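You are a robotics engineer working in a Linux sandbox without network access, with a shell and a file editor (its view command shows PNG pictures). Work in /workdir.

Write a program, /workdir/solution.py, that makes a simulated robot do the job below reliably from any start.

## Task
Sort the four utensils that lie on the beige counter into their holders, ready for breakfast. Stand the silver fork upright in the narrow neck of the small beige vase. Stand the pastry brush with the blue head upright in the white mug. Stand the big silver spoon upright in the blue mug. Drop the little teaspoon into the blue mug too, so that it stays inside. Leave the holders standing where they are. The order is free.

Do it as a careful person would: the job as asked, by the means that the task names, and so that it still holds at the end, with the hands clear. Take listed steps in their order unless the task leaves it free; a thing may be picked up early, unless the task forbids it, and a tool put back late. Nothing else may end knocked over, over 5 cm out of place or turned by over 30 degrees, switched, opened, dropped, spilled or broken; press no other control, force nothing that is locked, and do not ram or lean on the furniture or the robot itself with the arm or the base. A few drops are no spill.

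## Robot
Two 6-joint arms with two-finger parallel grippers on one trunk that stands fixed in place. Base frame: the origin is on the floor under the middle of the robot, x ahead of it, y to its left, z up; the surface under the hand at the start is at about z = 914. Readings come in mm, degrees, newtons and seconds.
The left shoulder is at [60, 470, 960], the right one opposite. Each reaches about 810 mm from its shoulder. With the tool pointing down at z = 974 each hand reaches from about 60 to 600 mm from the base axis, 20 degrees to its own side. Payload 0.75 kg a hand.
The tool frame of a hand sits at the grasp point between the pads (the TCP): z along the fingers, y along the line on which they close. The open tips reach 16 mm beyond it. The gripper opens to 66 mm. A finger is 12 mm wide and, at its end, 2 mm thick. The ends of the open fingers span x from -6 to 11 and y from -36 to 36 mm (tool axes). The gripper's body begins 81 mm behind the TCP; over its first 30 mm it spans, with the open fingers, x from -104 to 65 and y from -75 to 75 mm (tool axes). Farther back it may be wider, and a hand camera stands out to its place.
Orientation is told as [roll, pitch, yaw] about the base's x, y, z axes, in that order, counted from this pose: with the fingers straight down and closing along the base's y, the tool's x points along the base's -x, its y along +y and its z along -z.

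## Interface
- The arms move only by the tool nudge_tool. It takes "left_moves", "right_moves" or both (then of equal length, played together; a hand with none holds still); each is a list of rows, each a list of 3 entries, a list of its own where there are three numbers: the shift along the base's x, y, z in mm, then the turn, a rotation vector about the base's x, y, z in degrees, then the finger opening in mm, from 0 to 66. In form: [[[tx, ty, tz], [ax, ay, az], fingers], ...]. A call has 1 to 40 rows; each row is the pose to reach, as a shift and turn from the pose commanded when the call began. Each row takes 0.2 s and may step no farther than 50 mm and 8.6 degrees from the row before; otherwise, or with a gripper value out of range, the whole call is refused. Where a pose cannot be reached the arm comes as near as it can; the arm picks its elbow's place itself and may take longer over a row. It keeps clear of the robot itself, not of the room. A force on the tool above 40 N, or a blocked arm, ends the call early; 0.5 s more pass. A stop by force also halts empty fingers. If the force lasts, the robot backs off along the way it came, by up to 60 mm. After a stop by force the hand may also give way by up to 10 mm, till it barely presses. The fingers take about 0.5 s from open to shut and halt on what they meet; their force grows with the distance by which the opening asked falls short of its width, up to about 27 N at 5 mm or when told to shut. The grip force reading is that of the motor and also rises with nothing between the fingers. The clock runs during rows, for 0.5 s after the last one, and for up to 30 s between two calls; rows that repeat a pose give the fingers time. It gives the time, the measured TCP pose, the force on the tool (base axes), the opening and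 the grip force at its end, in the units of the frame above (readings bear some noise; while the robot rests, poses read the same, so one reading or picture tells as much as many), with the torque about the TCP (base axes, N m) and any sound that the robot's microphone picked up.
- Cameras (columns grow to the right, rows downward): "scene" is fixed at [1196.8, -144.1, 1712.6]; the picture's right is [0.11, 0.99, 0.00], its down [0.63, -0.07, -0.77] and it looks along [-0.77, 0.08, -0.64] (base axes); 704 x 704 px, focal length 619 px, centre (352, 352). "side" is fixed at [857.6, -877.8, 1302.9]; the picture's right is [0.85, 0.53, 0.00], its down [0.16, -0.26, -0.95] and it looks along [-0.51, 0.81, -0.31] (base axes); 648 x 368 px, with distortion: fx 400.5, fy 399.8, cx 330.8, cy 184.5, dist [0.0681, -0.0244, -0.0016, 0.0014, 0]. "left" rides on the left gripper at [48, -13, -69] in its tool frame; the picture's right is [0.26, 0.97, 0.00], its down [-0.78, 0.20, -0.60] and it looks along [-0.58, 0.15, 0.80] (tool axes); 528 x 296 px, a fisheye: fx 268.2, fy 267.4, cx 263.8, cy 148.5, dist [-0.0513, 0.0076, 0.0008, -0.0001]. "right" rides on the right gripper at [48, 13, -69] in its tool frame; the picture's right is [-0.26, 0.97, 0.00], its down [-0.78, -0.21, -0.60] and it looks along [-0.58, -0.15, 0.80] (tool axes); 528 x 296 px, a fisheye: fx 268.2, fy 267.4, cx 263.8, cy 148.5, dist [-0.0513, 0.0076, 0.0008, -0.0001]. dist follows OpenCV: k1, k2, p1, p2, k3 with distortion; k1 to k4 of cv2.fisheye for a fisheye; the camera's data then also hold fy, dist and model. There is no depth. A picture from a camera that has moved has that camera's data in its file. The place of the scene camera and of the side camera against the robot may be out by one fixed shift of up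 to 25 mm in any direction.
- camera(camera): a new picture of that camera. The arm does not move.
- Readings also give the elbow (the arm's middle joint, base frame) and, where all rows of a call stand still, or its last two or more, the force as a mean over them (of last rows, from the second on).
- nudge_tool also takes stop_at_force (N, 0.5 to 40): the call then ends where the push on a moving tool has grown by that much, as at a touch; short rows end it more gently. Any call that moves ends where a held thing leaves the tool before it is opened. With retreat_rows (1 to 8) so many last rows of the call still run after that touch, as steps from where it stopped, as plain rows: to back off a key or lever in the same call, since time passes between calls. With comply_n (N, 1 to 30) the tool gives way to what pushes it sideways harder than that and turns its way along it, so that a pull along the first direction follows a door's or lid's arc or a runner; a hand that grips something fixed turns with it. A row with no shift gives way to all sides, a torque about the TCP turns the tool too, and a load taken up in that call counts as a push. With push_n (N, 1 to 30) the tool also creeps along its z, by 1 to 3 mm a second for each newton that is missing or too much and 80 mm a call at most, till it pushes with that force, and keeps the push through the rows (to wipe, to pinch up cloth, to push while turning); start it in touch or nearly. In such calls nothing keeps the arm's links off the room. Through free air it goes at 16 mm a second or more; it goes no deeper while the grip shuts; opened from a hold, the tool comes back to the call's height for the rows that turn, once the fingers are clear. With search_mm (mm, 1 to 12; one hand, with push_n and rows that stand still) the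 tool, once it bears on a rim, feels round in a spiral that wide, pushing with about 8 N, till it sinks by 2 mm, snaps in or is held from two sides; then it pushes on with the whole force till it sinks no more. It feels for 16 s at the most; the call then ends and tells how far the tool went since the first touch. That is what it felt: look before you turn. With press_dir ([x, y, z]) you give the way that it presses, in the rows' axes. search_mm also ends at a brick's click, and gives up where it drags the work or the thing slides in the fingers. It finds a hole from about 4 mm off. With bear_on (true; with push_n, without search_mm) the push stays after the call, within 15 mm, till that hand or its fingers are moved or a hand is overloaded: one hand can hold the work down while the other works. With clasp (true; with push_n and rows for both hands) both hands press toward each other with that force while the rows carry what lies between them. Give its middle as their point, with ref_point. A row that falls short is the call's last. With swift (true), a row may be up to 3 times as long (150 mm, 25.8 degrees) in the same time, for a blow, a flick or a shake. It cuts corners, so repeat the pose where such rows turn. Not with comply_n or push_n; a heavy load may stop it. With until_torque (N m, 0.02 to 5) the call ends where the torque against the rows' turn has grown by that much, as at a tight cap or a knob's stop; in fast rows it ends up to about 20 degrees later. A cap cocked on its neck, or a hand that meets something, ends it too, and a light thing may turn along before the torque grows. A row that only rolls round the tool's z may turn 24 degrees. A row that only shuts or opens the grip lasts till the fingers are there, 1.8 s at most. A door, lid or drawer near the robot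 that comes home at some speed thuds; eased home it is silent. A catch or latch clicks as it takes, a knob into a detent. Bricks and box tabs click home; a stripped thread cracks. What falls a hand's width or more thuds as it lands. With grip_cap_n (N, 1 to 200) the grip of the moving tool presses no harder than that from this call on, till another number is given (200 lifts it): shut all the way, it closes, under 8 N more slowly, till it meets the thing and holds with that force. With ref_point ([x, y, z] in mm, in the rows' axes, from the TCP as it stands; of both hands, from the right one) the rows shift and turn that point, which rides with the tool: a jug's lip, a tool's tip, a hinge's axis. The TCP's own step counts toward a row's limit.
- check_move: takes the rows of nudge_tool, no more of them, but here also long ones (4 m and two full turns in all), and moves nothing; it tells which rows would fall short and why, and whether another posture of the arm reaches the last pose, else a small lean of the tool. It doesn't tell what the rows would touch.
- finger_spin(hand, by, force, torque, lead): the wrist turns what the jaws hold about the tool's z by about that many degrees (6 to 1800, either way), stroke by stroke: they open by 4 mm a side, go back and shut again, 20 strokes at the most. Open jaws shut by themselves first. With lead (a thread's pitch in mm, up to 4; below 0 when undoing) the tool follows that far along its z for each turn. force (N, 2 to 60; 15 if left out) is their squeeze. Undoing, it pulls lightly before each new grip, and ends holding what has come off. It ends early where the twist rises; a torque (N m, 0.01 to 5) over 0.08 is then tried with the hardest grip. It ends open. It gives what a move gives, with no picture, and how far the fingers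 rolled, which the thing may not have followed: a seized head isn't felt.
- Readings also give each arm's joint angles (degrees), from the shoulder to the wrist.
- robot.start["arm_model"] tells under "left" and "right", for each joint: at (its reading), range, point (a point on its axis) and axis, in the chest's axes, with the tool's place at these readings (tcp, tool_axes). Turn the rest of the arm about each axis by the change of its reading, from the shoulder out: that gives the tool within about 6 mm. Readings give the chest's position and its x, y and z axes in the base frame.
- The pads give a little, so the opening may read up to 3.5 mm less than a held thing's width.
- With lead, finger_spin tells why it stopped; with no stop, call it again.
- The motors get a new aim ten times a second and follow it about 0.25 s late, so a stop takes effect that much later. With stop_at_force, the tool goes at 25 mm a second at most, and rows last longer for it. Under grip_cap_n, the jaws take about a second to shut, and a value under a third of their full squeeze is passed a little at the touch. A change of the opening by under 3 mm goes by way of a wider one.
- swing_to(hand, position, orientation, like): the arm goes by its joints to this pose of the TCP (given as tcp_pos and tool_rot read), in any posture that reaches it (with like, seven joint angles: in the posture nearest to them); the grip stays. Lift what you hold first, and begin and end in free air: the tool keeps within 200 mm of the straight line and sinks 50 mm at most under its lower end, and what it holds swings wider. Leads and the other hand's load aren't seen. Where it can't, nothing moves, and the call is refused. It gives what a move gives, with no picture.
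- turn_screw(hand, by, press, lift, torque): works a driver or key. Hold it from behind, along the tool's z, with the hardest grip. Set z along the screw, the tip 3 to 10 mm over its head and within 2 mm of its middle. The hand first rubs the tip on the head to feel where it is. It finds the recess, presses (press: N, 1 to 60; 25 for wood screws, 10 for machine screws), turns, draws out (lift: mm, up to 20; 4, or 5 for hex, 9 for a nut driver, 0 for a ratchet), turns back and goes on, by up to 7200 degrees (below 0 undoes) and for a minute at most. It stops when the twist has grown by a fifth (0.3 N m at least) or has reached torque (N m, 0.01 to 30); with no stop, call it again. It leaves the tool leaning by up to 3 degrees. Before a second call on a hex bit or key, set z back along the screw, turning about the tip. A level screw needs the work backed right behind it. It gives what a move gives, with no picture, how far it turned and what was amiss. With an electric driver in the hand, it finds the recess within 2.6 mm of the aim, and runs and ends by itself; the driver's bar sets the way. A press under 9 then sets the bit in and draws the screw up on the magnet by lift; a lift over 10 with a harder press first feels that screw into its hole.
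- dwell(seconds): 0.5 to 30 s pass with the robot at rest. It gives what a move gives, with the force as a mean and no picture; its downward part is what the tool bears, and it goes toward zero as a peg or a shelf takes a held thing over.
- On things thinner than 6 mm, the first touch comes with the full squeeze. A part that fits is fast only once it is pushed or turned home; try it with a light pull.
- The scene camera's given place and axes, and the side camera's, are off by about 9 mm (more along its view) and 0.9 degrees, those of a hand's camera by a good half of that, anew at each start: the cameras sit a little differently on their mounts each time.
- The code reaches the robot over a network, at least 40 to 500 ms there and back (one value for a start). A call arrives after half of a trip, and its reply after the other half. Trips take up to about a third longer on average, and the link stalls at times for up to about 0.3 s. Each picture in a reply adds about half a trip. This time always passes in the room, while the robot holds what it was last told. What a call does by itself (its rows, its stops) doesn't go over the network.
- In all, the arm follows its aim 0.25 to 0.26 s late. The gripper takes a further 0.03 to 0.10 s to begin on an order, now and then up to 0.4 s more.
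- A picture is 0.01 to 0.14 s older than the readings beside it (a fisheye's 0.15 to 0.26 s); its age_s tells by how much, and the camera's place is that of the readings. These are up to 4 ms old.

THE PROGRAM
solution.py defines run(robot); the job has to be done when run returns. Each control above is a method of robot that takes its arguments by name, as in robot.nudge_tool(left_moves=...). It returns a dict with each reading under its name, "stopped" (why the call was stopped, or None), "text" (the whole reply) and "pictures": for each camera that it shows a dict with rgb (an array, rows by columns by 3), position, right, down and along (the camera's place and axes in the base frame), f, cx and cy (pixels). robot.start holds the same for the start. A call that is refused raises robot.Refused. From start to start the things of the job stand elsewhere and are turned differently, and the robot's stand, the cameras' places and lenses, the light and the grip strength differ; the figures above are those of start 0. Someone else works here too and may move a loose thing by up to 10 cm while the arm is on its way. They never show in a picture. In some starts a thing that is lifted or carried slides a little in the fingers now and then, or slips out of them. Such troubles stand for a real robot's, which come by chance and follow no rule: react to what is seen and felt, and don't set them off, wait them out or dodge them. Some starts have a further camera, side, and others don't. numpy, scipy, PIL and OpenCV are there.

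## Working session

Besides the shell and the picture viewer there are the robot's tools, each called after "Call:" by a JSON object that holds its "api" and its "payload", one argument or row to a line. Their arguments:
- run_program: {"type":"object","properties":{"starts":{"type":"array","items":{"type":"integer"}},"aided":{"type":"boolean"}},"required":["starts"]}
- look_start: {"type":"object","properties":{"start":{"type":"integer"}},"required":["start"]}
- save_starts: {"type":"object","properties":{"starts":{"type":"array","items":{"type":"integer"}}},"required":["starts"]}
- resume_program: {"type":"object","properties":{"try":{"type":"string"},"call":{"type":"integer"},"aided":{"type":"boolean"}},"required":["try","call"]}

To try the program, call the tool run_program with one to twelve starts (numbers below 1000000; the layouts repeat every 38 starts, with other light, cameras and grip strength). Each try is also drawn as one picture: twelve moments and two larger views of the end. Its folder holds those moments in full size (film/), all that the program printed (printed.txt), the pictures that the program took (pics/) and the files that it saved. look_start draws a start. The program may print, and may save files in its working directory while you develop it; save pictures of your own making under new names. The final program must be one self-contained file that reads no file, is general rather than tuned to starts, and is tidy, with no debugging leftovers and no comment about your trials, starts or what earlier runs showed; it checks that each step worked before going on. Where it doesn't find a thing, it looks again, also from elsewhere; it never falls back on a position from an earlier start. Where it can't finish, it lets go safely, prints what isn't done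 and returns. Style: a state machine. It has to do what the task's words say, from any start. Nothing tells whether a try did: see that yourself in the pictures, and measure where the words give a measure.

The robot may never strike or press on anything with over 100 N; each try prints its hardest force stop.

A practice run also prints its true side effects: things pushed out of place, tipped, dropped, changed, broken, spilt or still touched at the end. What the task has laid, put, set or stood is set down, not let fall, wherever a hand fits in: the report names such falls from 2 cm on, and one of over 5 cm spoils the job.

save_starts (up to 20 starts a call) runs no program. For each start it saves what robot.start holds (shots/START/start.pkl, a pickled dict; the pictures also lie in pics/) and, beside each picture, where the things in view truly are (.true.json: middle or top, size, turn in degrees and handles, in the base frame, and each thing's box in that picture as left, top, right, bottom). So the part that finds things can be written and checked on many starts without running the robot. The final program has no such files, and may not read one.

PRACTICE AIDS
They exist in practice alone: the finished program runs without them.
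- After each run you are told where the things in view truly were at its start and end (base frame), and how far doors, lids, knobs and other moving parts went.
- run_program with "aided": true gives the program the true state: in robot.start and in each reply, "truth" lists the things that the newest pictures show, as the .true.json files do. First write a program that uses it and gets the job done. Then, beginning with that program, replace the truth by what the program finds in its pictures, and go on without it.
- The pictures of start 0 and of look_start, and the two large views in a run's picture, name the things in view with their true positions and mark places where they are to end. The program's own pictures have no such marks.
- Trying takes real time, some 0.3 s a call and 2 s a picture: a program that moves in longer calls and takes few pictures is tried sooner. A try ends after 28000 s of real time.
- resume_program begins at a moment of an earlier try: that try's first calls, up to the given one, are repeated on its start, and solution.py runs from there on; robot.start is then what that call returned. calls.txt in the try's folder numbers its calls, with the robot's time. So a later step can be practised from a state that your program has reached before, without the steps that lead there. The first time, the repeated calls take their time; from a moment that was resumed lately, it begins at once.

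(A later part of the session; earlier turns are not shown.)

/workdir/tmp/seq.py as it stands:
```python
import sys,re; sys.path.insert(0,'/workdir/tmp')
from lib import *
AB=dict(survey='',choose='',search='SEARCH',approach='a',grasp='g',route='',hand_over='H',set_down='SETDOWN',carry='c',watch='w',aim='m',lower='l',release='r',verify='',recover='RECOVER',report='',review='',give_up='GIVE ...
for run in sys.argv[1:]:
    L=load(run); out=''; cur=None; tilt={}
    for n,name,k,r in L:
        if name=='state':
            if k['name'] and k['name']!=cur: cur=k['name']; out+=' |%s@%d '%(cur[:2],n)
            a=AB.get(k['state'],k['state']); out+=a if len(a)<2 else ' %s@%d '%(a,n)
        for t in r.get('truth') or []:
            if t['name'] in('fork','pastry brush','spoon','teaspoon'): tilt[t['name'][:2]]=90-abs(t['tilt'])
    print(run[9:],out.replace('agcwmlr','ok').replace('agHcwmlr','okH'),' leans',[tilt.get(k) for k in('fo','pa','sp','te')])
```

Call:
{"api": "run_program", "payload": {
  "starts": [82,78,79,115,118,122,123,126,128,130,132,133],
  "aided": true
}}

```text
start 82: the program ran to its end; ended at 720 s after 289 calls; force stops 0; side effects: none; picture: runs/009_start82/film.png
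truly, at the start (base frame, mm): spoon middle [450.0, 183.0, 923.0], turned 0.0 degrees; mug middle [425.0, 104.0, 961.0], turned -173.0 degrees; fork middle [368.0, -300.0, 925.0], turned 87.0 degrees; small vase middle [536.0, -53.0, 959.0], turned -50.0 degrees; pastry brush middle [458.0, -292.0, 920.0], turned 80.0 degrees; mug middle [364.0, -25.0, 961.0], turned -147.0 degrees; teaspoon middle [406.0, 293.0, 921.0], turned 53.0 degrees
truly, at the end (base frame, mm): spoon middle [440.0, 136.0, 1013.0], turned -77.0 degrees; mug middle [425.0, 104.0, 961.0], turned -173.0 degrees; fork middle [535.0, -72.0, 1008.0], turned -98.0 degrees; small vase middle [536.0, -53.0, 959.0], turned -50.0 degrees; pastry brush middle [393.0, -46.0, 1023.0], turned -64.0 degrees; mug middle [364.0, -25.0, 961.0], turned -147.0 degrees; teaspoon middle [438.0, 79.0, 988.0], turned 77.0 degrees
truly, parts that move: dial turns from 0 (shut) to 355 (open) degrees: 0 at the start, 0 to 0 on the way, 0 at the end; utensil drawer slides from 0 (shut) to 380 (open) mm: 0 at the start, 0 to 0 on the way, 0 at the end; cutlery drawer slides from 0 (shut) to 380 (open) mm: 0 at the start, 0 to 0 on the way, 0 at the end
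Interrupted in grasp: stopped in row 1 (right hand): the held thing left the tool; the commanded pose is now the measured one
Interrupted in grasp: stopped in row 8 (right hand): the held thing left the tool; the commanded pose is now the measured one
Interrupted in grasp: stopped in row 7 (left hand): the held thing left the tool; the commanded pose is now the measured one
END real=1991 cpu=207 mem=396

start 78: the program ran to its end; ended at 776 s after 387 calls; force stops 0; side effects: none; picture: runs/009_start78/film.png
truly, at the start (base frame, mm): spoon middle [643.0, 269.0, 923.0], turned 164.0 degrees; mug middle [493.0, 98.0, 961.0], turned -67.0 degrees; fork middle [429.0, -290.0, 925.0], turned -110.0 degrees; small vase middle [615.0, 122.0, 959.0], turned 148.0 degrees; pastry brush middle [609.0, -154.0, 920.0], turned 169.0 degrees; mug middle [422.0, -61.0, 961.0], turned 162.0 degrees; teaspoon middle [487.0, 350.0, 921.0], turned -118.0 degrees
truly, at the end (base frame, mm): spoon middle [491.0, 145.0, 1013.0], turned -100.0 degrees; mug middle [493.0, 98.0, 961.0], turned -67.0 degrees; fork middle [625.0, 106.0, 1008.0], turned -64.0 degrees; small vase middle [615.0, 122.0, 959.0], turned 148.0 degrees; pastry brush middle [436.0, -34.0, 1023.0], turned 96.0 degrees; mug middle [422.0, -61.0, 961.0], turned 162.0 degrees; teaspoon middle [459.0, 106.0, 989.0], turned 13.0 degrees
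truly, parts that move: dial turns from 0 (shut) to 355 (open) degrees: 0 at the start, 0 to 0 on the way, 0 at the end; utensil drawer slides from 0 (shut) to 380 (open) mm: 0 at the start, 0 to 0 on the way, 0 at the end; cutlery drawer slides from 0 (shut) to 380 (open) mm: 0 at the start, 0 to 0 on the way, 0 at the end
Not done: the teaspoon is not seen in the blue mug.
END real=2065 cpu=199 mem=404

start 79: the program ran to its end; ended at 1498 s after 469 calls; force stops 1, the hardest at 40 N; side effects: mug tipped; dessert spoon on the floor; mug was pushed out of place; picture: runs/009_start79/film.png
truly, at the start (base frame, mm): spoon middle [583.0, 214.0, 923.0], turned 101.0 degrees; mug middle [407.0, 141.0, 961.0], turned 122.0 degrees; fork middle [430.0, -285.0, 925.0], turned -179.0 degrees; small vase middle [580.0, 58.0, 959.0], turned -95.0 degrees; pastry brush middle [513.0, -177.0, 920.0], turned -156.0 degrees; mug middle [438.0, -20.0, 961.0], turned -18.0 degrees; teaspoon middle [337.0, 328.0, 921.0], turned -28.0 degrees
truly, at the end (base frame, mm): spoon middle [-304.0, 383.0, 9.0], turned -37.0 degrees; mug middle [440.0, 145.0, 945.0], turned 161.0 degrees; fork middle [570.0, 42.0, 1008.0], turned -123.0 degrees; small vase middle [580.0, 58.0, 959.0], turned -95.0 degrees; pastry brush middle [413.0, 13.0, 1008.0], turned 104.0 degrees; mug middle [438.0, -20.0, 961.0], turned -18.0 degrees; teaspoon middle [596.0, 460.0, 921.0], turned -57.0 degrees; cutlery drawer middle [486.0, 472.0, 751.0], slid to 0.0 (shut 0.0, open 380.0)
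truly, parts that move: dial turns from 0 (shut) to 355 (open) degrees: 0 at the start, 0 to 0 on the way, 0 at the end; utensil drawer slides from 0 (shut) to 380 (open) mm: 0 at the start, 0 to 0 on the way, 0 at the end; cutlery drawer slides from 0 (shut) to 380 (open) mm: 0 at the start, 0 to 0 on the way, 0 at the end
Interrupted in grasp: stopped in row 7 (left hand): the held thing left the tool; the commanded pose is now the measured one
Interrupted in set_down: stopped in row 7 (left hand): the held thing left the tool; the commanded pose is now the measured one
Interrupted in grasp: stopped in row 1 (left hand): the force on the tool passed its limit at 40 N (the readings are from after the stop); the commanded pose is now the measured one
Not done: the teaspoon is not seen in the blue mug.
END real=3777 cpu=534 mem=429

start 115: the program ran to its end; ended at 585 s after 244 calls; force stops 0; side effects: none; picture: runs/009_start115/film.png
truly, at the start (base frame, mm): spoon middle [450.0, 253.0, 923.0], turned 0.0 degrees; mug middle [435.0, 164.0, 961.0], turned 11.0 degrees; fork middle [441.0, -253.0, 925.0], turned -153.0 degrees; small vase middle [613.0, 125.0, 959.0], turned -29.0 degrees; pastry brush middle [574.0, -80.0, 920.0], turned 170.0 degrees; mug middle [328.0, -65.0, 961.0], turned -73.0 degrees; teaspoon middle [496.0, 446.0, 921.0], turned -27.0 degrees
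truly, at the end (base frame, mm): spoon middle [406.0, 188.0, 1013.0], turned -71.0 degrees; mug middle [435.0, 164.0, 961.0], turned 11.0 degrees; fork middle [620.0, 107.0, 1013.0], turned -69.0 degrees; small vase middle [613.0, 125.0, 959.0], turned -29.0 degrees; pastry brush middle [309.0, -19.0, 1024.0], turned 117.0 degrees; mug middle [328.0, -65.0, 961.0], turned -73.0 degrees; teaspoon middle [442.0, 160.0, 987.0], turned -148.0 degrees; cutlery drawer middle [486.0, 472.0, 751.0], slid to 0.0 (shut 0.0, open 380.0); towel drawer middle [486.0, -543.0, 751.0], slid to 0.0 (shut 0.0, open 380.0)
truly, parts that move: dial turns from 0 (shut) to 355 (open) degrees: 0 at the start, 0 to 0 on the way, 0 at the end; utensil drawer slides from 0 (shut) to 380 (open) mm: 0 at the start, 0 to 0 on the way, 0 at the end; cutlery drawer slides from 0 (shut) to 380 (open) mm: 0 at the start, 0 to 0 on the way, 0 at the end; towel drawer slides from 0 (shut) to 380 (open) mm: 0 at the start, 0 to 0 on the way, 0 at the end
Interrupted in grasp: stopped in row 7 (left hand): the held thing left the tool; the commanded pose is now the measured one
END real=1819 cpu=169 mem=379

start 118: the program ran to its end; ended at 474 s after 196 calls; force stops 0; side effects: none; picture: runs/009_start118/film.png
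truly, at the start (base frame, mm): spoon middle [459.0, 200.0, 923.0], turned -17.0 degrees; mug middle [512.0, 80.0, 961.0], turned 0.0 degrees; fork middle [496.0, -272.0, 925.0], turned -35.0 degrees; small vase middle [666.0, 62.0, 959.0], turned 153.0 degrees; pastry brush middle [550.0, -149.0, 920.0], turned 5.0 degrees; mug middle [521.0, -38.0, 961.0], turned -90.0 degrees; teaspoon middle [537.0, 372.0, 921.0], turned 104.0 degrees
truly, at the end (base frame, mm): spoon middle [491.0, 110.0, 1014.0], turned -83.0 degrees; mug middle [512.0, 80.0, 961.0], turned 0.0 degrees; fork middle [658.0, 76.0, 1009.0], turned 119.0 degrees; small vase middle [666.0, 62.0, 959.0], turned 153.0 degrees; pastry brush middle [488.0, -12.0, 1023.0], turned 171.0 degrees; mug middle [521.0, -38.0, 961.0], turned -90.0 degrees; teaspoon middle [471.0, 64.0, 989.0], turned 28.0 degrees
truly, parts that move: dial turns from 0 (shut) to 355 (open) degrees: 0 at the start, 0 to 0 on the way, 0 at the end; cutlery drawer slides from 0 (shut) to 380 (open) mm: 0 at the start, 0 to 0 on the way, 0 at the end
END real=1285 cpu=119 mem=383

start 122: the program ran to its end; ended at 480 s after 214 calls; force stops 0; side effects: none; picture: runs/009_start122/film.png
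truly, at the start (base frame, mm): spoon middle [594.0, 186.0, 923.0], turned 3.0 degrees; mug middle [412.0, 96.0, 961.0], turned -173.0 degrees; fork middle [417.0, -257.0, 925.0], turned -54.0 degrees; small vase middle [590.0, -2.0, 959.0], turned 46.0 degrees; pastry brush middle [500.0, -134.0, 920.0], turned 0.0 degrees; mug middle [447.0, -54.0, 961.0], turned 8.0 degrees; teaspoon middle [476.0, 349.0, 921.0], turned -60.0 degrees
truly, at the end (base frame, mm): spoon middle [485.0, 21.0, 1013.0], turned 84.0 degrees; mug middle [464.0, 46.0, 961.0], turned -168.0 degrees; fork middle [585.0, -20.0, 1008.0], turned -103.0 degrees; small vase middle [590.0, -2.0, 959.0], turned 46.0 degrees; pastry brush middle [396.0, -50.0, 1023.0], turned 173.0 degrees; mug middle [447.0, -54.0, 961.0], turned 8.0 degrees; teaspoon middle [476.0, 77.0, 988.0], turned -86.0 degrees
truly, parts that move: dial turns from 0 (shut) to 355 (open) degrees: 0 at the start, 0 to 0 on the way, 0 at the end; utensil drawer slides from 0 (shut) to 380 (open) mm: 0 at the start, 0 to 0 on the way, 0 at the end; towel drawer slides from 0 (shut) to 380 (open) mm: 0 at the start, 0 to 0 on the way, 0 at the end; cutlery drawer slides from 0 (shut) to 380 (open) mm: 0 at the start, 0 to 0 on the way, 0 at the end
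Interrupted in carry: stopped in row 10 (left hand): the held thing left the tool; the commanded pose is now the measured one
END real=1347 cpu=134 mem=384

start 123: the program ran to its end; ended at 494 s after 202 calls; force stops 0; side effects: none; picture: runs/009_start123/film.png
truly, at the start (base frame, mm): spoon middle [604.0, 272.0, 923.0], turned 6.0 degrees; mug middle [515.0, 147.0, 961.0], turned 172.0 degrees; fork middle [557.0, -291.0, 925.0], turned 61.0 degrees; small vase middle [674.0, 134.0, 959.0], turned -59.0 degrees; pastry brush middle [457.0, -51.0, 920.0], turned 174.0 degrees; mug middle [541.0, 40.0, 961.0], turned 180.0 degrees; teaspoon middle [606.0, 470.0, 921.0], turned 28.0 degrees
truly, at the end (base frame, mm): spoon middle [532.0, 174.0, 1013.0], turned -89.0 degrees; mug middle [515.0, 147.0, 961.0], turned 172.0 degrees; fork middle [663.0, 147.0, 1011.0], turned 123.0 degrees; small vase middle [674.0, 137.0, 959.0], turned -59.0 degrees; pastry brush middle [554.0, 7.0, 1023.0], turned -97.0 degrees; mug middle [541.0, 40.0, 961.0], turned 180.0 degrees; teaspoon middle [510.0, 128.0, 988.0], turned 33.0 degrees; cutlery drawer middle [436.0, 572.0, 751.0], slid to 0.0 (shut 0.0, open 380.0)
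truly, parts that move: dial turns from 0 (shut) to 355 (open) degrees: 0 at the start, 0 to 0 on the way, 0 at the end; cutlery drawer slides from 0 (shut) to 380 (open) mm: 0 at the start, 0 to 0 on the way, 0 at the end
END real=1636 cpu=114 mem=372

start 126: the program ran to its end; ended at 424 s after 176 calls; force stops 0; side effects: none; picture: runs/009_start126/film.png
truly, at the start (base frame, mm): spoon middle [501.0, 164.0, 923.0], turned 0.0 degrees; mug middle [363.0, 74.0, 961.0], turned -170.0 degrees; fork middle [488.0, -375.0, 925.0], turned -85.0 degrees; small vase middle [520.0, 15.0, 959.0], turned 109.0 degrees; pastry brush middle [393.0, -201.0, 920.0], turned 25.0 degrees; mug middle [394.0, -45.0, 961.0], turned -163.0 degrees; teaspoon middle [482.0, 300.0, 921.0], turned -144.0 degrees
truly, at the end (base frame, mm): spoon middle [389.0, 106.0, 1012.0], turned -112.0 degrees; mug middle [363.0, 74.0, 961.0], turned -170.0 degrees; fork middle [517.0, -4.0, 1008.0], turned -93.0 degrees; small vase middle [520.0, 15.0, 959.0], turned 109.0 degrees; pastry brush middle [425.0, -71.0, 1023.0], turned -63.0 degrees; mug middle [394.0, -45.0, 961.0], turned -163.0 degrees; teaspoon middle [357.0, 63.0, 989.0], turned 35.0 degrees
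truly, parts that move: dial turns from 0 (shut) to 355 (open) degrees: 0 at the start, 0 to 0 on the way, 0 at the end; utensil drawer slides from 0 (shut) to 380 (open) mm: 0 at the start, 0 to 0 on the way, 0 at the end; cutlery drawer slides from 0 (shut) to 380 (open) mm: 0 at the start, 0 to 0 on the way, 0 at the end
END real=1174 cpu=115 mem=377

start 128: the program ran to its end; ended at 435 s after 182 calls; force stops 0; side effects: none; picture: runs/009_start128/film.png
truly, at the start (base frame, mm): spoon middle [466.0, 139.0, 923.0], turned 179.0 degrees; mug middle [408.0, 37.0, 961.0], turned 136.0 degrees; fork middle [404.0, -304.0, 925.0], turned -48.0 degrees; small vase middle [577.0, 14.0, 959.0], turned -114.0 degrees; pastry brush middle [418.0, -170.0, 920.0], turned 0.0 degrees; mug middle [441.0, -92.0, 961.0], turned 7.0 degrees; teaspoon middle [490.0, 226.0, 921.0], turned 176.0 degrees
truly, at the end (base frame, mm): spoon middle [393.0, 14.0, 1014.0], turned 20.0 degrees; mug middle [408.0, 37.0, 961.0], turned 136.0 degrees; fork middle [574.0, -5.0, 1008.0], turned -100.0 degrees; small vase middle [577.0, 14.0, 959.0], turned -114.0 degrees; pastry brush middle [449.0, -113.0, 1023.0], turned -39.0 degrees; mug middle [441.0, -92.0, 961.0], turned 7.0 degrees; teaspoon middle [435.0, 49.0, 988.0], turned -121.0 degrees
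truly, parts that move: dial turns from 0 (shut) to 355 (open) degrees: 0 at the start, 0 to 0 on the way, 0 at the end; utensil drawer slides from 0 (shut) to 380 (open) mm: 0 at the start, 0 to 0 on the way, 0 at the end
END real=1150 cpu=112 mem=381

start 130: the program ran to its end; ended at 531 s after 203 calls; force stops 0; side effects: none; picture: runs/009_start130/film.png
truly, at the start (base frame, mm): spoon middle [476.0, 75.0, 923.0], turned -163.0 degrees; mug middle [462.0, -25.0, 961.0], turned 180.0 degrees; fork middle [435.0, -424.0, 925.0], turned 176.0 degrees; small vase middle [609.0, -128.0, 959.0], turned 175.0 degrees; pastry brush middle [410.0, -258.0, 920.0], turned 11.0 degrees; mug middle [497.0, -134.0, 961.0], turned 172.0 degrees; teaspoon middle [508.0, 244.0, 921.0], turned 87.0 degrees
truly, at the end (base frame, mm): spoon middle [486.0, 5.0, 1014.0], turned -95.0 degrees; mug middle [462.0, -25.0, 961.0], turned 180.0 degrees; fork middle [605.0, -147.0, 1012.0], turned -100.0 degrees; small vase middle [609.0, -128.0, 959.0], turned 175.0 degrees; pastry brush middle [516.0, -170.0, 1023.0], turned -86.0 degrees; mug middle [497.0, -134.0, 961.0], turned 172.0 degrees; teaspoon middle [453.0, -27.0, 988.0], turned 5.0 degrees
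truly, parts that move: dial turns from 0 (shut) to 355 (open) degrees: 0 at the start, 0 to 0 on the way, 0 at the end; utensil drawer slides from 0 (shut) to 380 (open) mm: 0 at the start, 0 to 0 on the way, 0 at the end; cutlery drawer slides from 0 (shut) to 380 (open) mm: 0 at the start, 0 to 0 on the way, 0 at the end
END real=1418 cpu=129 mem=368

start 132: the program ran to its end; ended at 423 s after 183 calls; force stops 0; side effects: none; picture: runs/009_start132/film.png
truly, at the start (base frame, mm): spoon middle [414.0, 192.0, 923.0], turned -175.0 degrees; mug middle [520.0, 101.0, 961.0], turned -13.0 degrees; fork middle [509.0, -311.0, 925.0], turned 130.0 degrees; small vase middle [604.0, -13.0, 959.0], turned -7.0 degrees; pastry brush middle [624.0, -151.0, 920.0], turned -162.0 degrees; mug middle [388.0, -119.0, 961.0], turned -124.0 degrees; teaspoon middle [551.0, 335.0, 921.0], turned 133.0 degrees
truly, at the end (base frame, mm): spoon middle [477.0, 91.0, 1014.0], turned 38.0 degrees; mug middle [520.0, 101.0, 961.0], turned -13.0 degrees; fork middle [593.0, -29.0, 1009.0], turned -128.0 degrees; small vase middle [604.0, -13.0, 959.0], turned -7.0 degrees; pastry brush middle [381.0, -77.0, 1024.0], turned 126.0 degrees; mug middle [388.0, -119.0, 961.0], turned -124.0 degrees; teaspoon middle [514.0, 130.0, 988.0], turned -114.0 degrees
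truly, parts that move: dial turns from 0 (shut) to 355 (open) degrees: 0 at the start, 0 to 0 on the way, 0 at the end
END real=1273 cpu=118 mem=375

start 133: the program ran to its end; ended at 415 s after 179 calls; force stops 0; side effects: none; picture: runs/009_start133/film.png
truly, at the start (base frame, mm): spoon middle [496.0, 261.0, 923.0], turned 1.0 degrees; mug middle [513.0, 26.0, 961.0], turned -25.0 degrees; fork middle [453.0, -400.0, 925.0], turned -72.0 degrees; small vase middle [645.0, -69.0, 959.0], turned -123.0 degrees; pastry brush middle [372.0, -196.0, 920.0], turned -172.0 degrees; mug middle [361.0, -86.0, 961.0], turned -15.0 degrees; teaspoon middle [321.0, 285.0, 921.0], turned 102.0 degrees
truly, at the end (base frame, mm): spoon middle [500.0, 64.0, 1014.0], turned -93.0 degrees; mug middle [513.0, 26.0, 961.0], turned -25.0 degrees; fork middle [639.0, -87.0, 1009.0], turned -109.0 degrees; small vase middle [645.0, -69.0, 959.0], turned -123.0 degrees; pastry brush middle [347.0, -115.0, 1021.0], turned -85.0 degrees; mug middle [361.0, -86.0, 961.0], turned -15.0 degrees; teaspoon middle [492.0, 8.0, 989.0], turned 67.0 degrees
truly, parts that move: utensil drawer slides from 0 (shut) to 380 (open) mm: 0 at the start, 0 to 0 on the way, 0 at the end; dial turns from 0 (shut) to 355 (open) degrees: 0 at the start, 0 to 0 on the way, 0 at the end; cutlery drawer slides from 0 (shut) to 380 (open) mm: 0 at the start, 0 to 0 on the way, 0 at the end
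END real=1154 cpu=110 mem=374
```

```bash
cd /workdir && python tmp/seq.py 009_start79 009_start78 009_start82 009_start115 009_start122; cat tmp/show.sh
```

```text
79  |fo@22 ok |br@59 ok |sp@97 agcwmlmlmwmwm SETDOWN@145 aok SEARCH@196  |te@210 aagcwmwmwm SETDOWN@236 aaaag RECOVER@265  SEARCH@269 agcwmwmwm SETDOWN@304 aagcwmwmwm SETDOWN@339 aagcwmwmwm SETDOWN@374  RECOVER@378  SEARCH@382 agcwmwmwm SETDOWN@420 ag RECOVER@439 aagc GIVEUP@458  SETDOWN@458   leans [-19, 35, 76, 72]
78  |fo@22 okH |br@75 ok |sp@114 ag SETDOWN@127 ok |te@169 ok SEARCH@209 aagagagagagagagagagagagagag GIVEUP@383   leans [-19, 11, -17, -16]
82  |fo@22 ag RECOVER@34  SEARCH@38 ag RECOVER@65  SEARCH@68 ok |br@119 ok |sp@155 ok |te@193 ag RECOVER@205  SEARCH@209 agcwmlmcwmcwmlr  leans [-19, -9, -17, -20]
115  |fo@22 agH SETDOWN@38 aokH |br@101 ok |sp@138 ag RECOVER@150  SEARCH@154 ok |te@201 ok  leans [-12, 7, -16, 12]
122  |fo@22 ok |br@60 ok |sp@97 agc RECOVER@113  SEARCH@116 ok |te@171 ok  leans [-19, -9, -18, -19]
#!/bin/bash
# show.sh run from to
python - "$@" <<'P'
import sys,re
run=sys.argv[1]; a=int(sys.argv[2]) if len(sys.argv)>2 else 0; b=int(sys.argv[3]) if len(sys.argv)>3 else 9999
n=0
import os
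f=f'/workdir/runs/{run}/debug.txt'
for l in open(f if os.path.exists(f) else f'/workdir/runs/{run}/printed.txt'):
    m=re.match(r'\s*\[(\d+)\]',l)
    if m: n=int(m.group(1))
    if a<=n<=b:
        l=l.rstrip().replace('np.float64','').replace('.0,',',').replace('.0]',']')
        if 'holders {' in l and 'MOVED' not in l:
            u=l.split('unseen')[1].strip()
            if not u: continue
            l='   [%d] unseen %s'%(n,u)
        l=re.sub(r' +',' ',l); l=re.sub(r' real=\d+ cpu=\d+','',l)
        print(l[:200])
P
```

View /workdir/runs/009_start79/film.png

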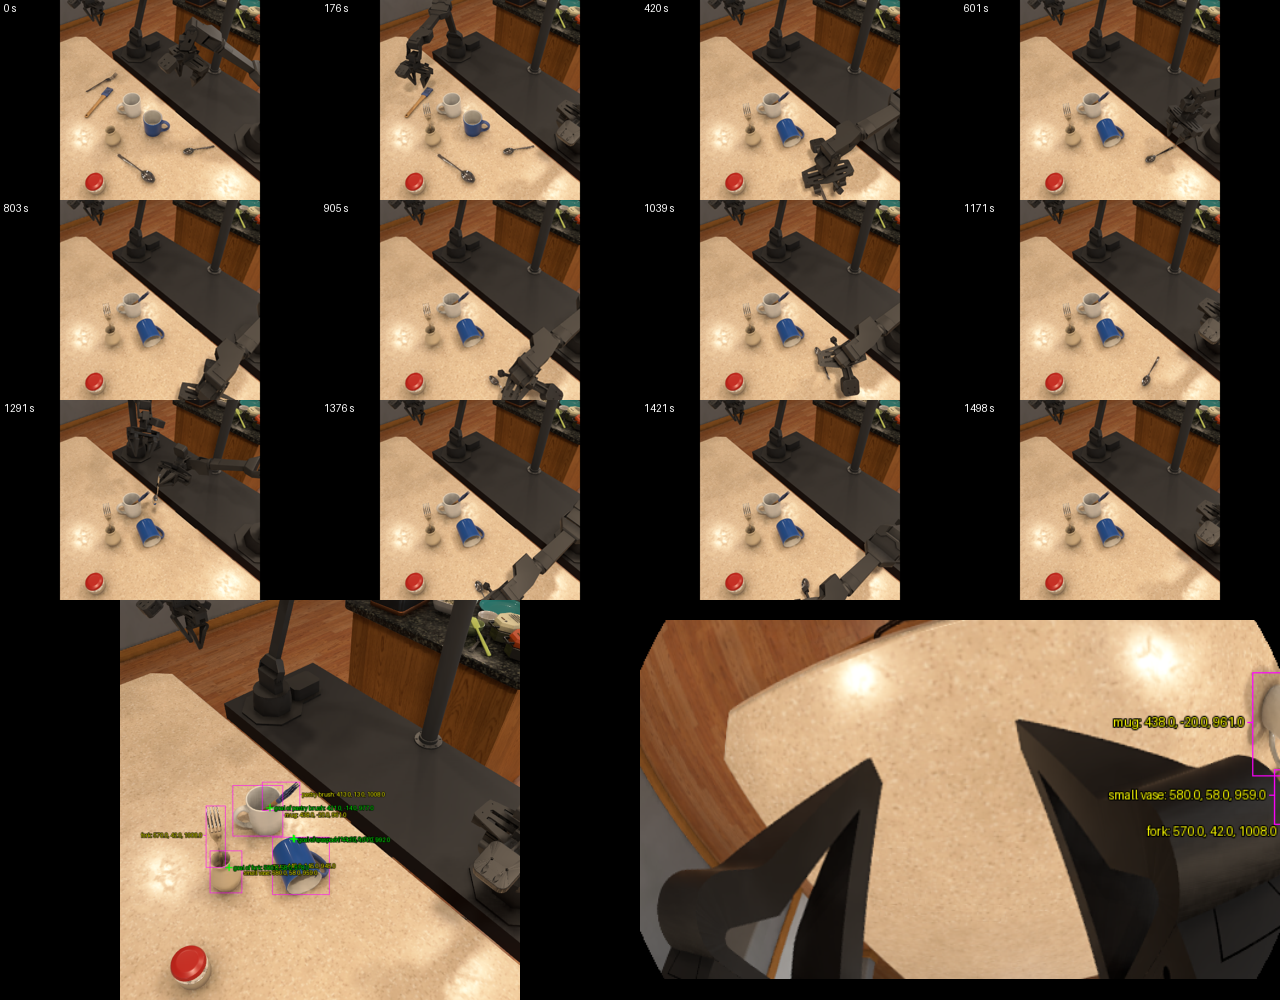

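```bash
cd /workdir && tmp/show.sh 009_start79 59 200
```

```text
 [59] found blue mug q=0.03 seen=1.1 at [416.2 175. ]
 [59] unseen {'blue mug'}
 [59] standing fork [250. 7. 0.] q=0.35 seen=2.1 lean 22 az -116 | vs truth dc [3.9 3.8 1.5] z [ 917.7 1102.8]/[912, 1104] tilt 109 yaw -123.0 (72,-103)
[59] t=158 CHOOSE fork right [244.9 21.3 313.1]
 plan brush Pick(cost=(0.0016000000000000003), hand='right', option=array([124., 10., 0., 180.]))
[59] t=158 APPROACH brush right [124. 10. 0. 180.]
 [60] glide l vias 0 to [ 0. -19. 91. 0. 108. 0.] err [ 1.6 -0.9 -1.4]
 [61] glide r vias 2 to [34. 24. 66. -2. 80. 10.] err [-0.1 0.6 -1.3]
 calib ties 14
 [63] lying q=0.79 | vs truth dc [ 5.8 4.3 -1.2] z [918. 919.5]/[914, 925] tilt 0 yaw -156.0 (0,-156)
 [63] found brush q=0.79 seen=1.9 at [ 518.7 -172.8 -155.7] up 1 | vs truth dc [ 5.7 4.2 -1.2] z [918. 919.5]/[914, 925] tilt 0 yaw -156.0 (0,-156)
[63] t=176 GRASP brush right [124. 10. 0. 180.]
 [64] reach r [ 497.5 -182.3 959.8] err [1.1 0.2 1.8] 0.2 F [2.3, 1.8, 6.3] w 45.9
 [66] lying q=0.61 | vs truth dc [ 6.3 4.5 -1.2] z [918. 919.5]/[914, 925] tilt 0 yaw -156.0 (0,-156)
 [67] reach r [ 498.5 -181.8 945.8] err [ 0.1 -1.2 -1.4] 0.5 F [20.5, 14.1, 2.8] w 40.2
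 [69] reach r [ 498.1 -182.1 931.8] err [ 0.7 -0.3 -0.4] 0.3 F [-4.3, -3.3, 7] w 39.9
 [70] grip r 0 -> 22.5/20.8 F [-3.6, -0.7, 7] z 931.4
 [71] reach r [ 498.1 -182.1 961.8] err [-0.8 0.3 -3.1] 0.4 F [-2.1, -1.2, -8.9] w 22.5
 [72] reach r [ 487.6 -189. 1011.8] err [-0.1 -0.7 -1.3] 0.3 F [-0.4, -1.2, -10.8] w 21.9
[72] t=196 ROUTE brush right None
[72] t=196 CARRY brush right [110. 7. 180. 0.]
 [73] glide r vias 1 to [ 35. 38. 31. 68. 83. 114.] err [-0. -0.6 -1.3]
[73] t=203 WATCH brush right [110. 7. 180. 0.]
 [74] glide l vias 1 to [-75. 12. 63. 35. 92. -12.] err [-0.6 1.3 0.8]
[74] t=208 AIM brush right [110. 7. 180. 0.]
 [76] held q=0.68 seen=1.4 foot moved [1.3 0.3 3.5] tcp-in-utensil [125.7 -1.9 18.9] w=21.9 | vs truth dc [ 3.1 2.3 -2.3] z [1075.2 1280.4]/[1077, 1283] tilt 83 yaw 112.0 (83,119)
 [77] reach r [ 420.5 1.8 1157.6] err [ 0.9 1.4 -1.9] 0.1 F [29, 18.2, 8] w 21.4
[77] t=213 LOWER brush right [110. 7. 180. 0.]
 [78] reach r [ 420.5 1.8 1142.6] err [-1.7 0.2 0.2] 0.2 F [23.3, 14.7, 4.8] w 21.4
 [80] held q=0.69 seen=1.6 foot moved [ 5.2 0.9 -0.9] tcp-in-utensil [120.5 -1.3 19.2] w=21.4 | vs truth dc [ 2.6 2.9 -1.4] z [1021.4 1225.9]/[1022, 1229] tilt 82 yaw 105.0 (83,110)
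 [82] reach r [ 420.7 0.6 1135.4] err [-0.5 0.3 -0.6] 0.2 F [-22.2, -16.3, -9.8] w 21.4
 [83] reach r [ 419.9 2.8 1107.4] err [-0.1 0.6 0.2] 0.1 F [23.6, 15.3, 5.3] w 21.4
 [84] reach r [ 419.3 4.6 1071.4] err [-0.1 0.1 0.1] 0.2 F [4.5, 2.2, 6] w 21.4
 [86] held q=0.64 seen=1.2 foot moved [-0.1 -0.4 -0.4] tcp-in-utensil [120.4 -0.8 19.3] w=21.4 | vs truth dc [ 2.7 3.5 -0.6] z [ 950.2 1154.6]/[950, 1157] tilt 82 yaw 105.0 (82,111)
 [88] reach r [ 416.9 4. 1054.7] err [-0.3 -0.7 -1.6] 0.4 F [15.8, 8.9, -3] w 21.4
 [90] reach r [ 418.6 5.2 1041.4] err [ 0.9 -0. 0.1] 0.6 F [2.4, 0.1, 4.7] w 21.4
[90] t=233 RELEASE brush right [110. 7. 180. 0.]
 [92] grip r 27 -> 27.3/0.1 F [3.3, 1.8, 0] z 1041.6
 [93] grip r 46 -> 46.1/0.0 F [3.2, 1, -1.3] z 1041.7
 [94] reach r [ 434.8 -41.5 1061.4] err [ 1.2 1.2 -0.9] 0.2 F [19.1, 12.4, -0.6] w 46.1
[94] t=241 VERIFY brush right [110. 7. 180. 0.]
 [97] standing brush [110. 7. 180.] q=0.62 seen=2.1 lean 34 az 104 | vs truth dc [ 3.6 0.5 -3.1] z [ 919.8 1090.7]/[920, 1095] tilt 55 yaw 104.0 (56,104)
[97] t=241 CHOOSE brush right [103.7 34.4 -6.2]
 plan spoon Pick(cost=(2.266778244369905), hand='left', option=array([130., -10., 13., 0.]))
[97] t=241 APPROACH spoon left [130. -10. 13. 0.]
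 [98] glide r vias 0 to [ 0. -19. 91. 0. 108. 0.] err [ 0.6 -0.7 -0.6]
 [99] glide l vias 2 to [-29. 39. 42. 1. 83. 50.] err [0.5 0.4 0.9]
 calib ties 15
 [101] found white mug q=0.16 seen=0.7 at [358.4 -32.6]
 [101] unseen {'blue mug', 'white mug'}
 [101] lying q=0.73 | vs truth dc [0.5 3.2 0.6] z [915.5 931.8]/[914, 932] tilt 0 yaw 101.0 (0,-78)
 [101] found spoon q=0.73 seen=1.7 at [583.3 216.9 -78. ] up 1 | vs truth dc [0.3 2.9 0.6] z [915.5 931.8]/[914, 932] tilt 0 yaw 101.0 (0,-78)
[101] t=259 GRASP spoon left [130. -10. 13. 0.]
 [102] reach l [587.6 184. 960.8] err [-0.8 1.1 -1.2] 0.2 F [3.3, -2.5, 6.6] w 45.8
 [104] lying q=0.67 | vs truth dc [0.3 4.1 0.6] z [915.5 931.8]/[914, 932] tilt 0 yaw 101.0 (0,-77)
 [104] unseen {'blue mug'}
 [106] reach l [588.4 184.7 946.8] err [0.5 0.4 0.7] 0.3 F [27.1, -15.9, 2.2] w 28.1
 [108] reach l [588. 184.9 932.8] err [0.8 0.3 1.7] 0.6 F [-6, 3.5, 13.4] w 27.9
 [109] grip l 0 -> 8.6/21.0 F [-18.2, 11.9, 7.7] z 932.3
 [110] reach l [588. 184.9 962.8] err [-0.6 -1.5 -6.2] 0.3 F [-23.3, 13.9, -6.3] w 1.9
 [111] reach l [ 577. 190.9 1012.8] err [-0.3 0.2 -2.5] 0.6 F [0.4, -1.4, -8.5] w 1.9
[111] t=280 ROUTE spoon left None
[111] t=280 CARRY spoon left [70. 14. 0. 0.]
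 [112] glide l vias 2 to [ -17. 14. 99. -115. 89. 112.] err [-0.1 0.6 -0.5]
[112] t=289 WATCH spoon left [70. 14. 0. 0.]
 [114] glide r vias 0 to [ 80. 10. 108. -139. 57. -69.] err [ 0.1 -1. 0.1]
[114] t=299 AIM spoon left [70. 14. 0. 0.]
 [116] held q=0.37 seen=1.7 foot moved [-0.6 1.2 0.3] tcp-in-utensil [127.5 -4. 22.5] w=2.0 | vs truth dc [ 7.4 2.2 -1. ] z [1074.5 1261.8]/[1073, 1266] tilt 102 yaw -150.0 (77,57)
 [116] held q=0.29 seen=1.8 foot moved [ 1.6 -6.1 -7.7] tcp-in-utensil [131.8 -12.4 1.4] w=2.0 | vs truth dc [ 6.7 1.4 -5.8] z [1069.7 1256.4]/[1073, 1266] tilt 102 yaw -150.0 (78,45)
 [116] held q=0.37 seen=1.6 foot moved [-2.4 -1. 0.7] tcp-in-utensil [125.7 13.9 13.2] w=2.0 | vs truth dc [3.4 1.4 1.5] z [1077.8 1262.5]/[1073, 1266] tilt 102 yaw -150.0 (77,59)
 [117] reach l [ 426.1 159.4 1154.4] err [-0.5 -0.8 0.3] 0.3 F [-13.7, 5.2, 0.9] w 2.0
[117] t=307 LOWER spoon left [70. 12. 0. 0.]
 [118] reach l [ 426.1 159.4 1139.4] err [-0.8 -1.1 -1.1] 0.3 F [0.9, -1.2, 4.3] w 2.0
 [120] held q=0.22 seen=1.5 foot moved [ 0.7 2.4 -0.1] tcp-in-utensil [128.1 -3.5 23.6] w=2.0 | vs truth dc [ 6.7 -1. -0.9] z [1014.3 1202.4]/[1012, 1206] tilt 95 yaw -147.0 (79,77)
 [120] held q=0.46 seen=1.3 foot moved [ -4.2 -10.1 -14. ] tcp-in-utensil [126.7 -10.8 3.1] w=2.0 | vs truth dc [ 6.3 3.5 -1.3] z [1013.5 1201.5]/[1012, 1206] tilt 95 yaw -147.0 (82,46)
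 [120] held q=0.29 seen=1.4 foot moved [-9.2 -1.6 -3.5] tcp-in-utensil [119. 13.4 9.8] w=2.0 | vs truth dc [2.1 3.9 7.3] z [1022.4 1209.9]/[1012, 1206] tilt 95 yaw -147.0 (81,75)
 [121] reach l [ 425.3 158.3 1153.3] err [ 1.7 0.2 -0.4] 0.5 F [1.3, 1, -8.4] w 2.0
[121] t=316 AIM spoon left [70. 12. 0. 0.]
 [123] held q=0.54 seen=1.5 foot moved [-1.6 -0.9 -1.5] tcp-in-utensil [125.6 -10.6 0.1] w=2.0 | vs truth dc [ 9.1 3.4 -1.2] z [1028.5 1216.9]/[1027, 1221] tilt 96 yaw -149.0 (82,28)
 [127] reach l [ 412.7 139.9 1157. ] err [-1. -1.1 1.5] 0.5 F [0.2, -1.4, -10.3] w 1.9
[127] t=340 LOWER spoon left [70. 12. 0. 0.]
 [128] reach l [ 412.7 139.9 1142. ] err [-0.6 1.1 2.3] 0.3 F [2.2, -0.1, 6.5] w 1.9
 [130] found blue mug q=0.14 seen=1.7 at [475. 175.9]
 [130] unseen {'blue mug'}
 [130] held q=0.41 seen=1.9 foot moved [ 2.9 -7.1 10.3] tcp-in-utensil [127.6 -13.8 2.9] w=1.9 | vs truth dc [5.7 6.4 3.1] z [1018.1 1204.7]/[1013, 1203] tilt 102 yaw -93.0 (76,87)
 [131] reach l [ 410.8 143.9 1141.4] err [ 1.1 0.2 -2. ] 0.3 F [6.7, -13.1, -4.1] w 2.0
 [132] reach l [ 411.6 146.1 1113.4] err [-0. 0.4 2. ] 0.3 F [-0.1, -1.2, 6.9] w 2.0
 [133] reach l [ 412.7 149.1 1077.4] err [-0.9 -0.6 0.3] 0.6 F [0.1, -2, 6.6] w 2.0
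 [135] found blue mug q=0.13 seen=1.9 at [466.1 143.2]
 [135] unseen {'blue mug'}
 [135] held q=0.47 seen=1.3 foot moved [ -7.5 -7.1 -21.6] tcp-in-utensil [126.3 -12.3 10.2] w=2.0 | vs truth dc [ 2.8 -0.2 4. ] z [ 952.4 1137.6]/[945, 1138] tilt 101 yaw -154.0 (74,31)
 [136] reach l [ 411.8 148.4 1158.7] err [ 1. 1.1 -2.7] 0.4 F [0.1, -2.4, -9.7] w 2.0
[136] t=358 AIM spoon left [70. 12. 0. 0.]
 [138] found blue mug q=0.12 seen=1.9 at [474.6 174.4]
 [138] unseen {'blue mug'}
 [138] held q=0.48 seen=1.9 foot moved [ 2.7 -0.4 -0.7] tcp-in-utensil [128.8 -13.5 11.7] w=2.0 | vs truth dc [ 1.8 -1.3 0.5] z [1028. 1213.]/[1023, 1216] tilt 101 yaw -151.0 (74,27)
[138] t=358 WATCH spoon left [70. 12. 0. 0.]
 [140] glide r vias 0 to [ 75. 21. 51. -24. 87. 4.] err [-0.1 0.2 -0.6]
[140] t=369 AIM spoon left [70. 12. 0. 0.]
 [142] found blue mug q=0.12 seen=1.9 at [466.2 144.1]
 [142] unseen {'blue mug'}
 [142] held q=0.50 seen=1.8 foot moved [ 1.4 -1.2 4.9] tcp-in-utensil [129.3 -10.9 11.8] w=2.0 | vs truth dc [-0.7 -0.8 2.1] z [1031.9 1218.5]/[1027, 1219] tilt 101 yaw -141.0 (76,40)
[142] t=369 WATCH spoon left [70. 12. 0. 0.]
 [143] glide r vias 0 to [ 75. 13. 59. -10. 78. 40.] err [-0.6 0.8 -1.9]
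[143] t=375 AIM spoon left [70. 12. 0. 0.]
 [145] found blue mug q=0.14 seen=1.8 at [464.4 141.6]
 [145] unseen {'blue mug'}
 [145] held q=0.58 seen=1.8 foot moved [4.2 3.1 4.6] tcp-in-utensil [131.4 -9.8 13.7] w=2.0 | vs truth dc [-0.1 -0.6 0.8] z [1031. 1218.8]/[1028, 1220] tilt 101 yaw -138.0 (79,47)
[145] t=375 SET_DOWN spoon left [70. 12. 0. 0.]
 [146] glide r vias 0 to [ 0. -19. 91. 0. 108. 0.] err [-0.3 0.8 0.6]
 [148] glide l vias 1 to [ 1. 26. 63. -16. 99. 123.] err [ 1.1 -0.4 0.7]
 [149] reach l [529.8 419.9 957.1] err [-1.3 0.8 0.3] 0.1 F [1.8, 0.6, 5.4] w 2.0
 [151] reach l [529.5 419.9 943.2] err [-1.1 1.2 -4.5] 0.7 F [-15, -1, -1.5] w 2.0
 [153] grip l 46 -> 46.3/0.1 F [-3.7, 0.1, -1.3] z 938.6
 [154] reach l [ 517.1 421.3 1023.2] err [ 1.1 -0.5 -4.6] 0.5 F [1.8, 0.9, -7.8] w 46.3
[154] t=417 CHOOSE spoon left [70. 12. 0. 0.]
 plan spoon Pick(cost=(0.011157549782691107), hand='left', option=array([130., 10., 0., 0.]))
[154] t=417 APPROACH spoon left [130. 10. 0. 0.]
 [155] glide l vias 0 to [-10. 19. 75. 10. 84. 104.] err [-0.9 -0.1 -1.7]
 calib ties 16
 [157] found blue mug q=0.24 seen=1.0 at [465. 144.4]
 [157] unseen {'blue mug'}
 [157] lying q=0.36 | vs truth dc [3.4 0.2 0.6] z [915.5 931.8]/[908, 938] tilt 17 yaw 71.0 (0,-116)
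 [157] found spoon q=0.63 seen=1.0 at [ 527.2 443.8 -110.7] up 1 | vs truth dc [ -7.7 -14.2 0.6] z [915.5 931.8]/[908, 938] tilt 17 yaw 71.0 (0,-111)
[157] t=420 CHOOSE spoon left [70. 12. 0. 0.]
 plan spoon Pick(cost=(0.18018585118526848), hand='left', option=array([124., 10., 0., 0.]))
[157] t=420 APPROACH spoon left [124. 10. 0. 0.]
 [158] glide l vias 0 to [-11. 16. 78. 10. 84. 98.] err [ 0.5 -0.8 0.1]
 calib ties 17
 [160] found blue mug q=0.24 seen=1.0 at [465. 144.1]
 [160] unseen {'blue mug'}
 [160] lying q=0.81 | vs truth dc [-3.1 -1.2 0.6] z [915.5 931.8]/[908, 938] tilt 17 yaw 71.0 (0,-110)
 [160] found spoon q=0.55 seen=1.1 at [ 523.2 435.3 -110.5] up 1 | vs truth dc [-11.7 -22.7 0.6] z [915.5 931.8]/[908, 938] tilt 17 yaw 71.0 (0,-111)
[160] t=428 GRASP spoon left [124. 10. 0. 0.]
 [161] reach l [521. 427.6 959.1] err [1.1 0.5 1.7] 0.5 F [1.5, -2, 6] w 46.3
 [163] lying q=0.77 | vs truth dc [-1.9 -1. 0.6] z [915.5 931.8]/[908, 938] tilt 17 yaw 71.0 (0,-111)
 [163] found blue mug q=0.24 seen=1.0 at [465. 144.1]
 [163] unseen {'blue mug'}
 [164] reach l [522.4 427.9 945.1] err [ 0.1 0.4 -0.4] 0.5 F [18.1, -4.3, 1.2] w 28.1
 [166] reach l [521.8 428. 931.1] err [ 0.1 -0.1 -0.9] 0.4 F [-9.3, 4.2, 4.7] w 28.0
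 [167] grip l 0 -> 8.8/20.6 F [-3.1, 0.4, 6.1] z 930.4
 [168] reach l [521.8 428. 961.1] err [-0.6 -1.1 -3.9] 0.4 F [0.1, -0.7, -9.1] w 8.8
 [169] reach l [ 509.3 429.1 1011.1] err [ 0.2 -0.7 -1. ] 0.4 F [0.8, -0.3, -9.1] w 8.8
[169] t=448 ROUTE spoon left [70. 12. 0. 0.]
[169] t=448 CARRY spoon left [70. 14. 0. 0.]
 [170] glide l vias 1 to [-16. 20. 77. -93. 94. 97.] err [ 0.2 0.1 -1.2]
[170] t=455 WATCH spoon left [70. 14. 0. 0.]
 [172] glide r vias 0 to [ 79. 15. 100. -132. 56. -72.] err [-0.2 0.7 0. ]
[172] t=464 AIM spoon left [70. 14. 0. 0.]
 [174] found blue mug q=0.24 seen=1.1 at [412.8 125.9]
 [174] held q=0.25 seen=1.5 foot moved [-1.4 2.8 -2.2] tcp-in-utensil [124.1 0.7 16.4] w=1.9 | vs truth dc [5.1 0.5 5.9] z [1073.5 1261. ]/[1065, 1258] tilt 98 yaw -150.0 (78,69)
 [174] held q=0.52 seen=1.6 foot moved [ 9.8 -0.6 -27.8] tcp-in-utensil [132.5 -7.3 2.5] w=1.9 | vs truth dc [10.6 3.1 -4.8] z [1061.6 1251. ]/[1065, 1258] tilt 98 yaw -150.0 (87,4)
 [174] held q=0.40 seen=1.3 foot moved [-5.1 -5.5 0.9] tcp-in-utensil [121.1 9.9 7.7] w=1.9 | vs truth dc [-0.6 0.7 9.6] z [1077.6 1263. ]/[1065, 1258] tilt 98 yaw -150.0 (77,62)
 [174] held q=0.41 seen=1.5 foot moved [ 8. -0.7 -29. ] tcp-in-utensil [132.1 3.2 -0.3] w=1.9 | vs truth dc [ 9.9 2.8 -4.3] z [1062.2 1251.1]/[1065, 1258] tilt 98 yaw -150.0 (88,-3)
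 [176] reach l [ 414.3 151.6 1162.7] err [-0.3 0.1 -3.4] 0.6 F [7.6, -13.7, -0.6] w 1.8
[176] t=487 LOWER spoon left [70. 14. 0. 0.]
 [178] reach l [ 414.3 151.6 1147.7] err [-0.5 -0.2 0.5] 0.2 F [-7.4, 10.5, -2.8] w 1.8
 [180] found blue mug q=0.12 seen=2.0 at [466.1 144. ]
 [180] unseen {'blue mug'}
 [180] held q=0.44 seen=2.0 foot moved [-0.2 -2.4 42.8] tcp-in-utensil [139.8 -10.9 4.1] w=1.8 | vs truth dc [14.4 4.5 -8.4] z [1017.4 1197.7]/[1022, 1210] tilt 109 yaw -72.0 (69,123)
 [180] held q=0.43 seen=1.8 foot moved [-3.8 -3.6 25.9] tcp-in-utensil [132.1 6.4 9.3] w=1.8 | vs truth dc [ 4. 2.5 -2.1] z [1025. 1201.5]/[1022, 1210] tilt 109 yaw -72.0 (71,111)
 [182] reach l [ 412. 155.9 1152.4] err [ 0.4 0.4 -0.9] 0.2 F [6.3, -14.5, 2.1] w 1.8
 [183] reach l [ 412.8 158.1 1124.4] err [-1.2 0.8 0.2] 0.3 F [-3.1, -0.7, 2.3] w 1.8
 [184] reach l [ 413.6 160.2 1088.4] err [1.6 0.4 0.7] 0.2 F [0.5, 0.6, 5.8] w 1.8
 [186] found blue mug q=0.17 seen=2.0 at [465. 144.4]
 [186] unseen {'blue mug'}
 [186] held q=0.45 seen=1.4 foot moved [ 0.2 1.8 -0.9] tcp-in-utensil [139.5 -11.5 2.5] w=1.8 | vs truth dc [ 12.1 6.3 -10.6] z [ 950.2 1137.2]/[961, 1148] tilt 109 yaw -118.0 (77,67)
 [186] held q=0.45 seen=1.5 foot moved [ -6.4 1.6 -20.3] tcp-in-utensil [128.6 8.6 4.4] w=1.8 | vs truth dc [4.3 0.4 1.8] z [ 964.5 1145.9]/[961, 1148] tilt 109 yaw -118.0 (76,41)
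 [187] reach l [ 409.8 159.1 1072.2] err [-0.4 0. 1.1] 0.2 F [-1.6, -0.6, 6] w 1.6
 [189] reach l [ 411.7 156.6 1058.5] err [-0.7 -1.4 -2.6] 0.4 F [-2.5, 4, 0.5] w 1.6
[189] t=512 RELEASE spoon left [70. 14. 0. 0.]
 [191] grip l 8 -> 7.3/0.1 F [1.1, 1.8, 0.7] z 1056.2
 [192] grip l 46 -> 46.5/0.0 F [1.9, 1.4, 0.4] z 1056.6
 [193] reach l [ 365.5 175.5 1073.6] err [ 0.7 -0.7 -0.3] 0.2 F [9.1, -11.1, -1.7] w 46.5
[193] t=519 VERIFY spoon left [70. 14. 0. 0.]
 [196] found blue mug q=0.12 seen=2.0 at [464.5 144.1]
 [196] unseen {'blue mug'}
 [196] standing spoon [70. 14. 0.] q=0.24 seen=1.2 lean 28 az 172 | vs truth dc [ -3.5 -36.9 0.9] z [ 919.9 1086.4]/[909, 1098] tilt 108 yaw -95.0 (65,173)
[196] t=519 CHOOSE spoon left [70. 14. 0. 0.]
[196] t=519 SEARCH None left None
 [197] glide l vias 1 to [ 0. -19. 91. 0. 108. 0.] err [ 0.6 -0.5 0.6]
 [199] glide r vias 0 to [ 0. -19. 91. 0. 108. 0.] err [-0. 0.2 -0.4]
```

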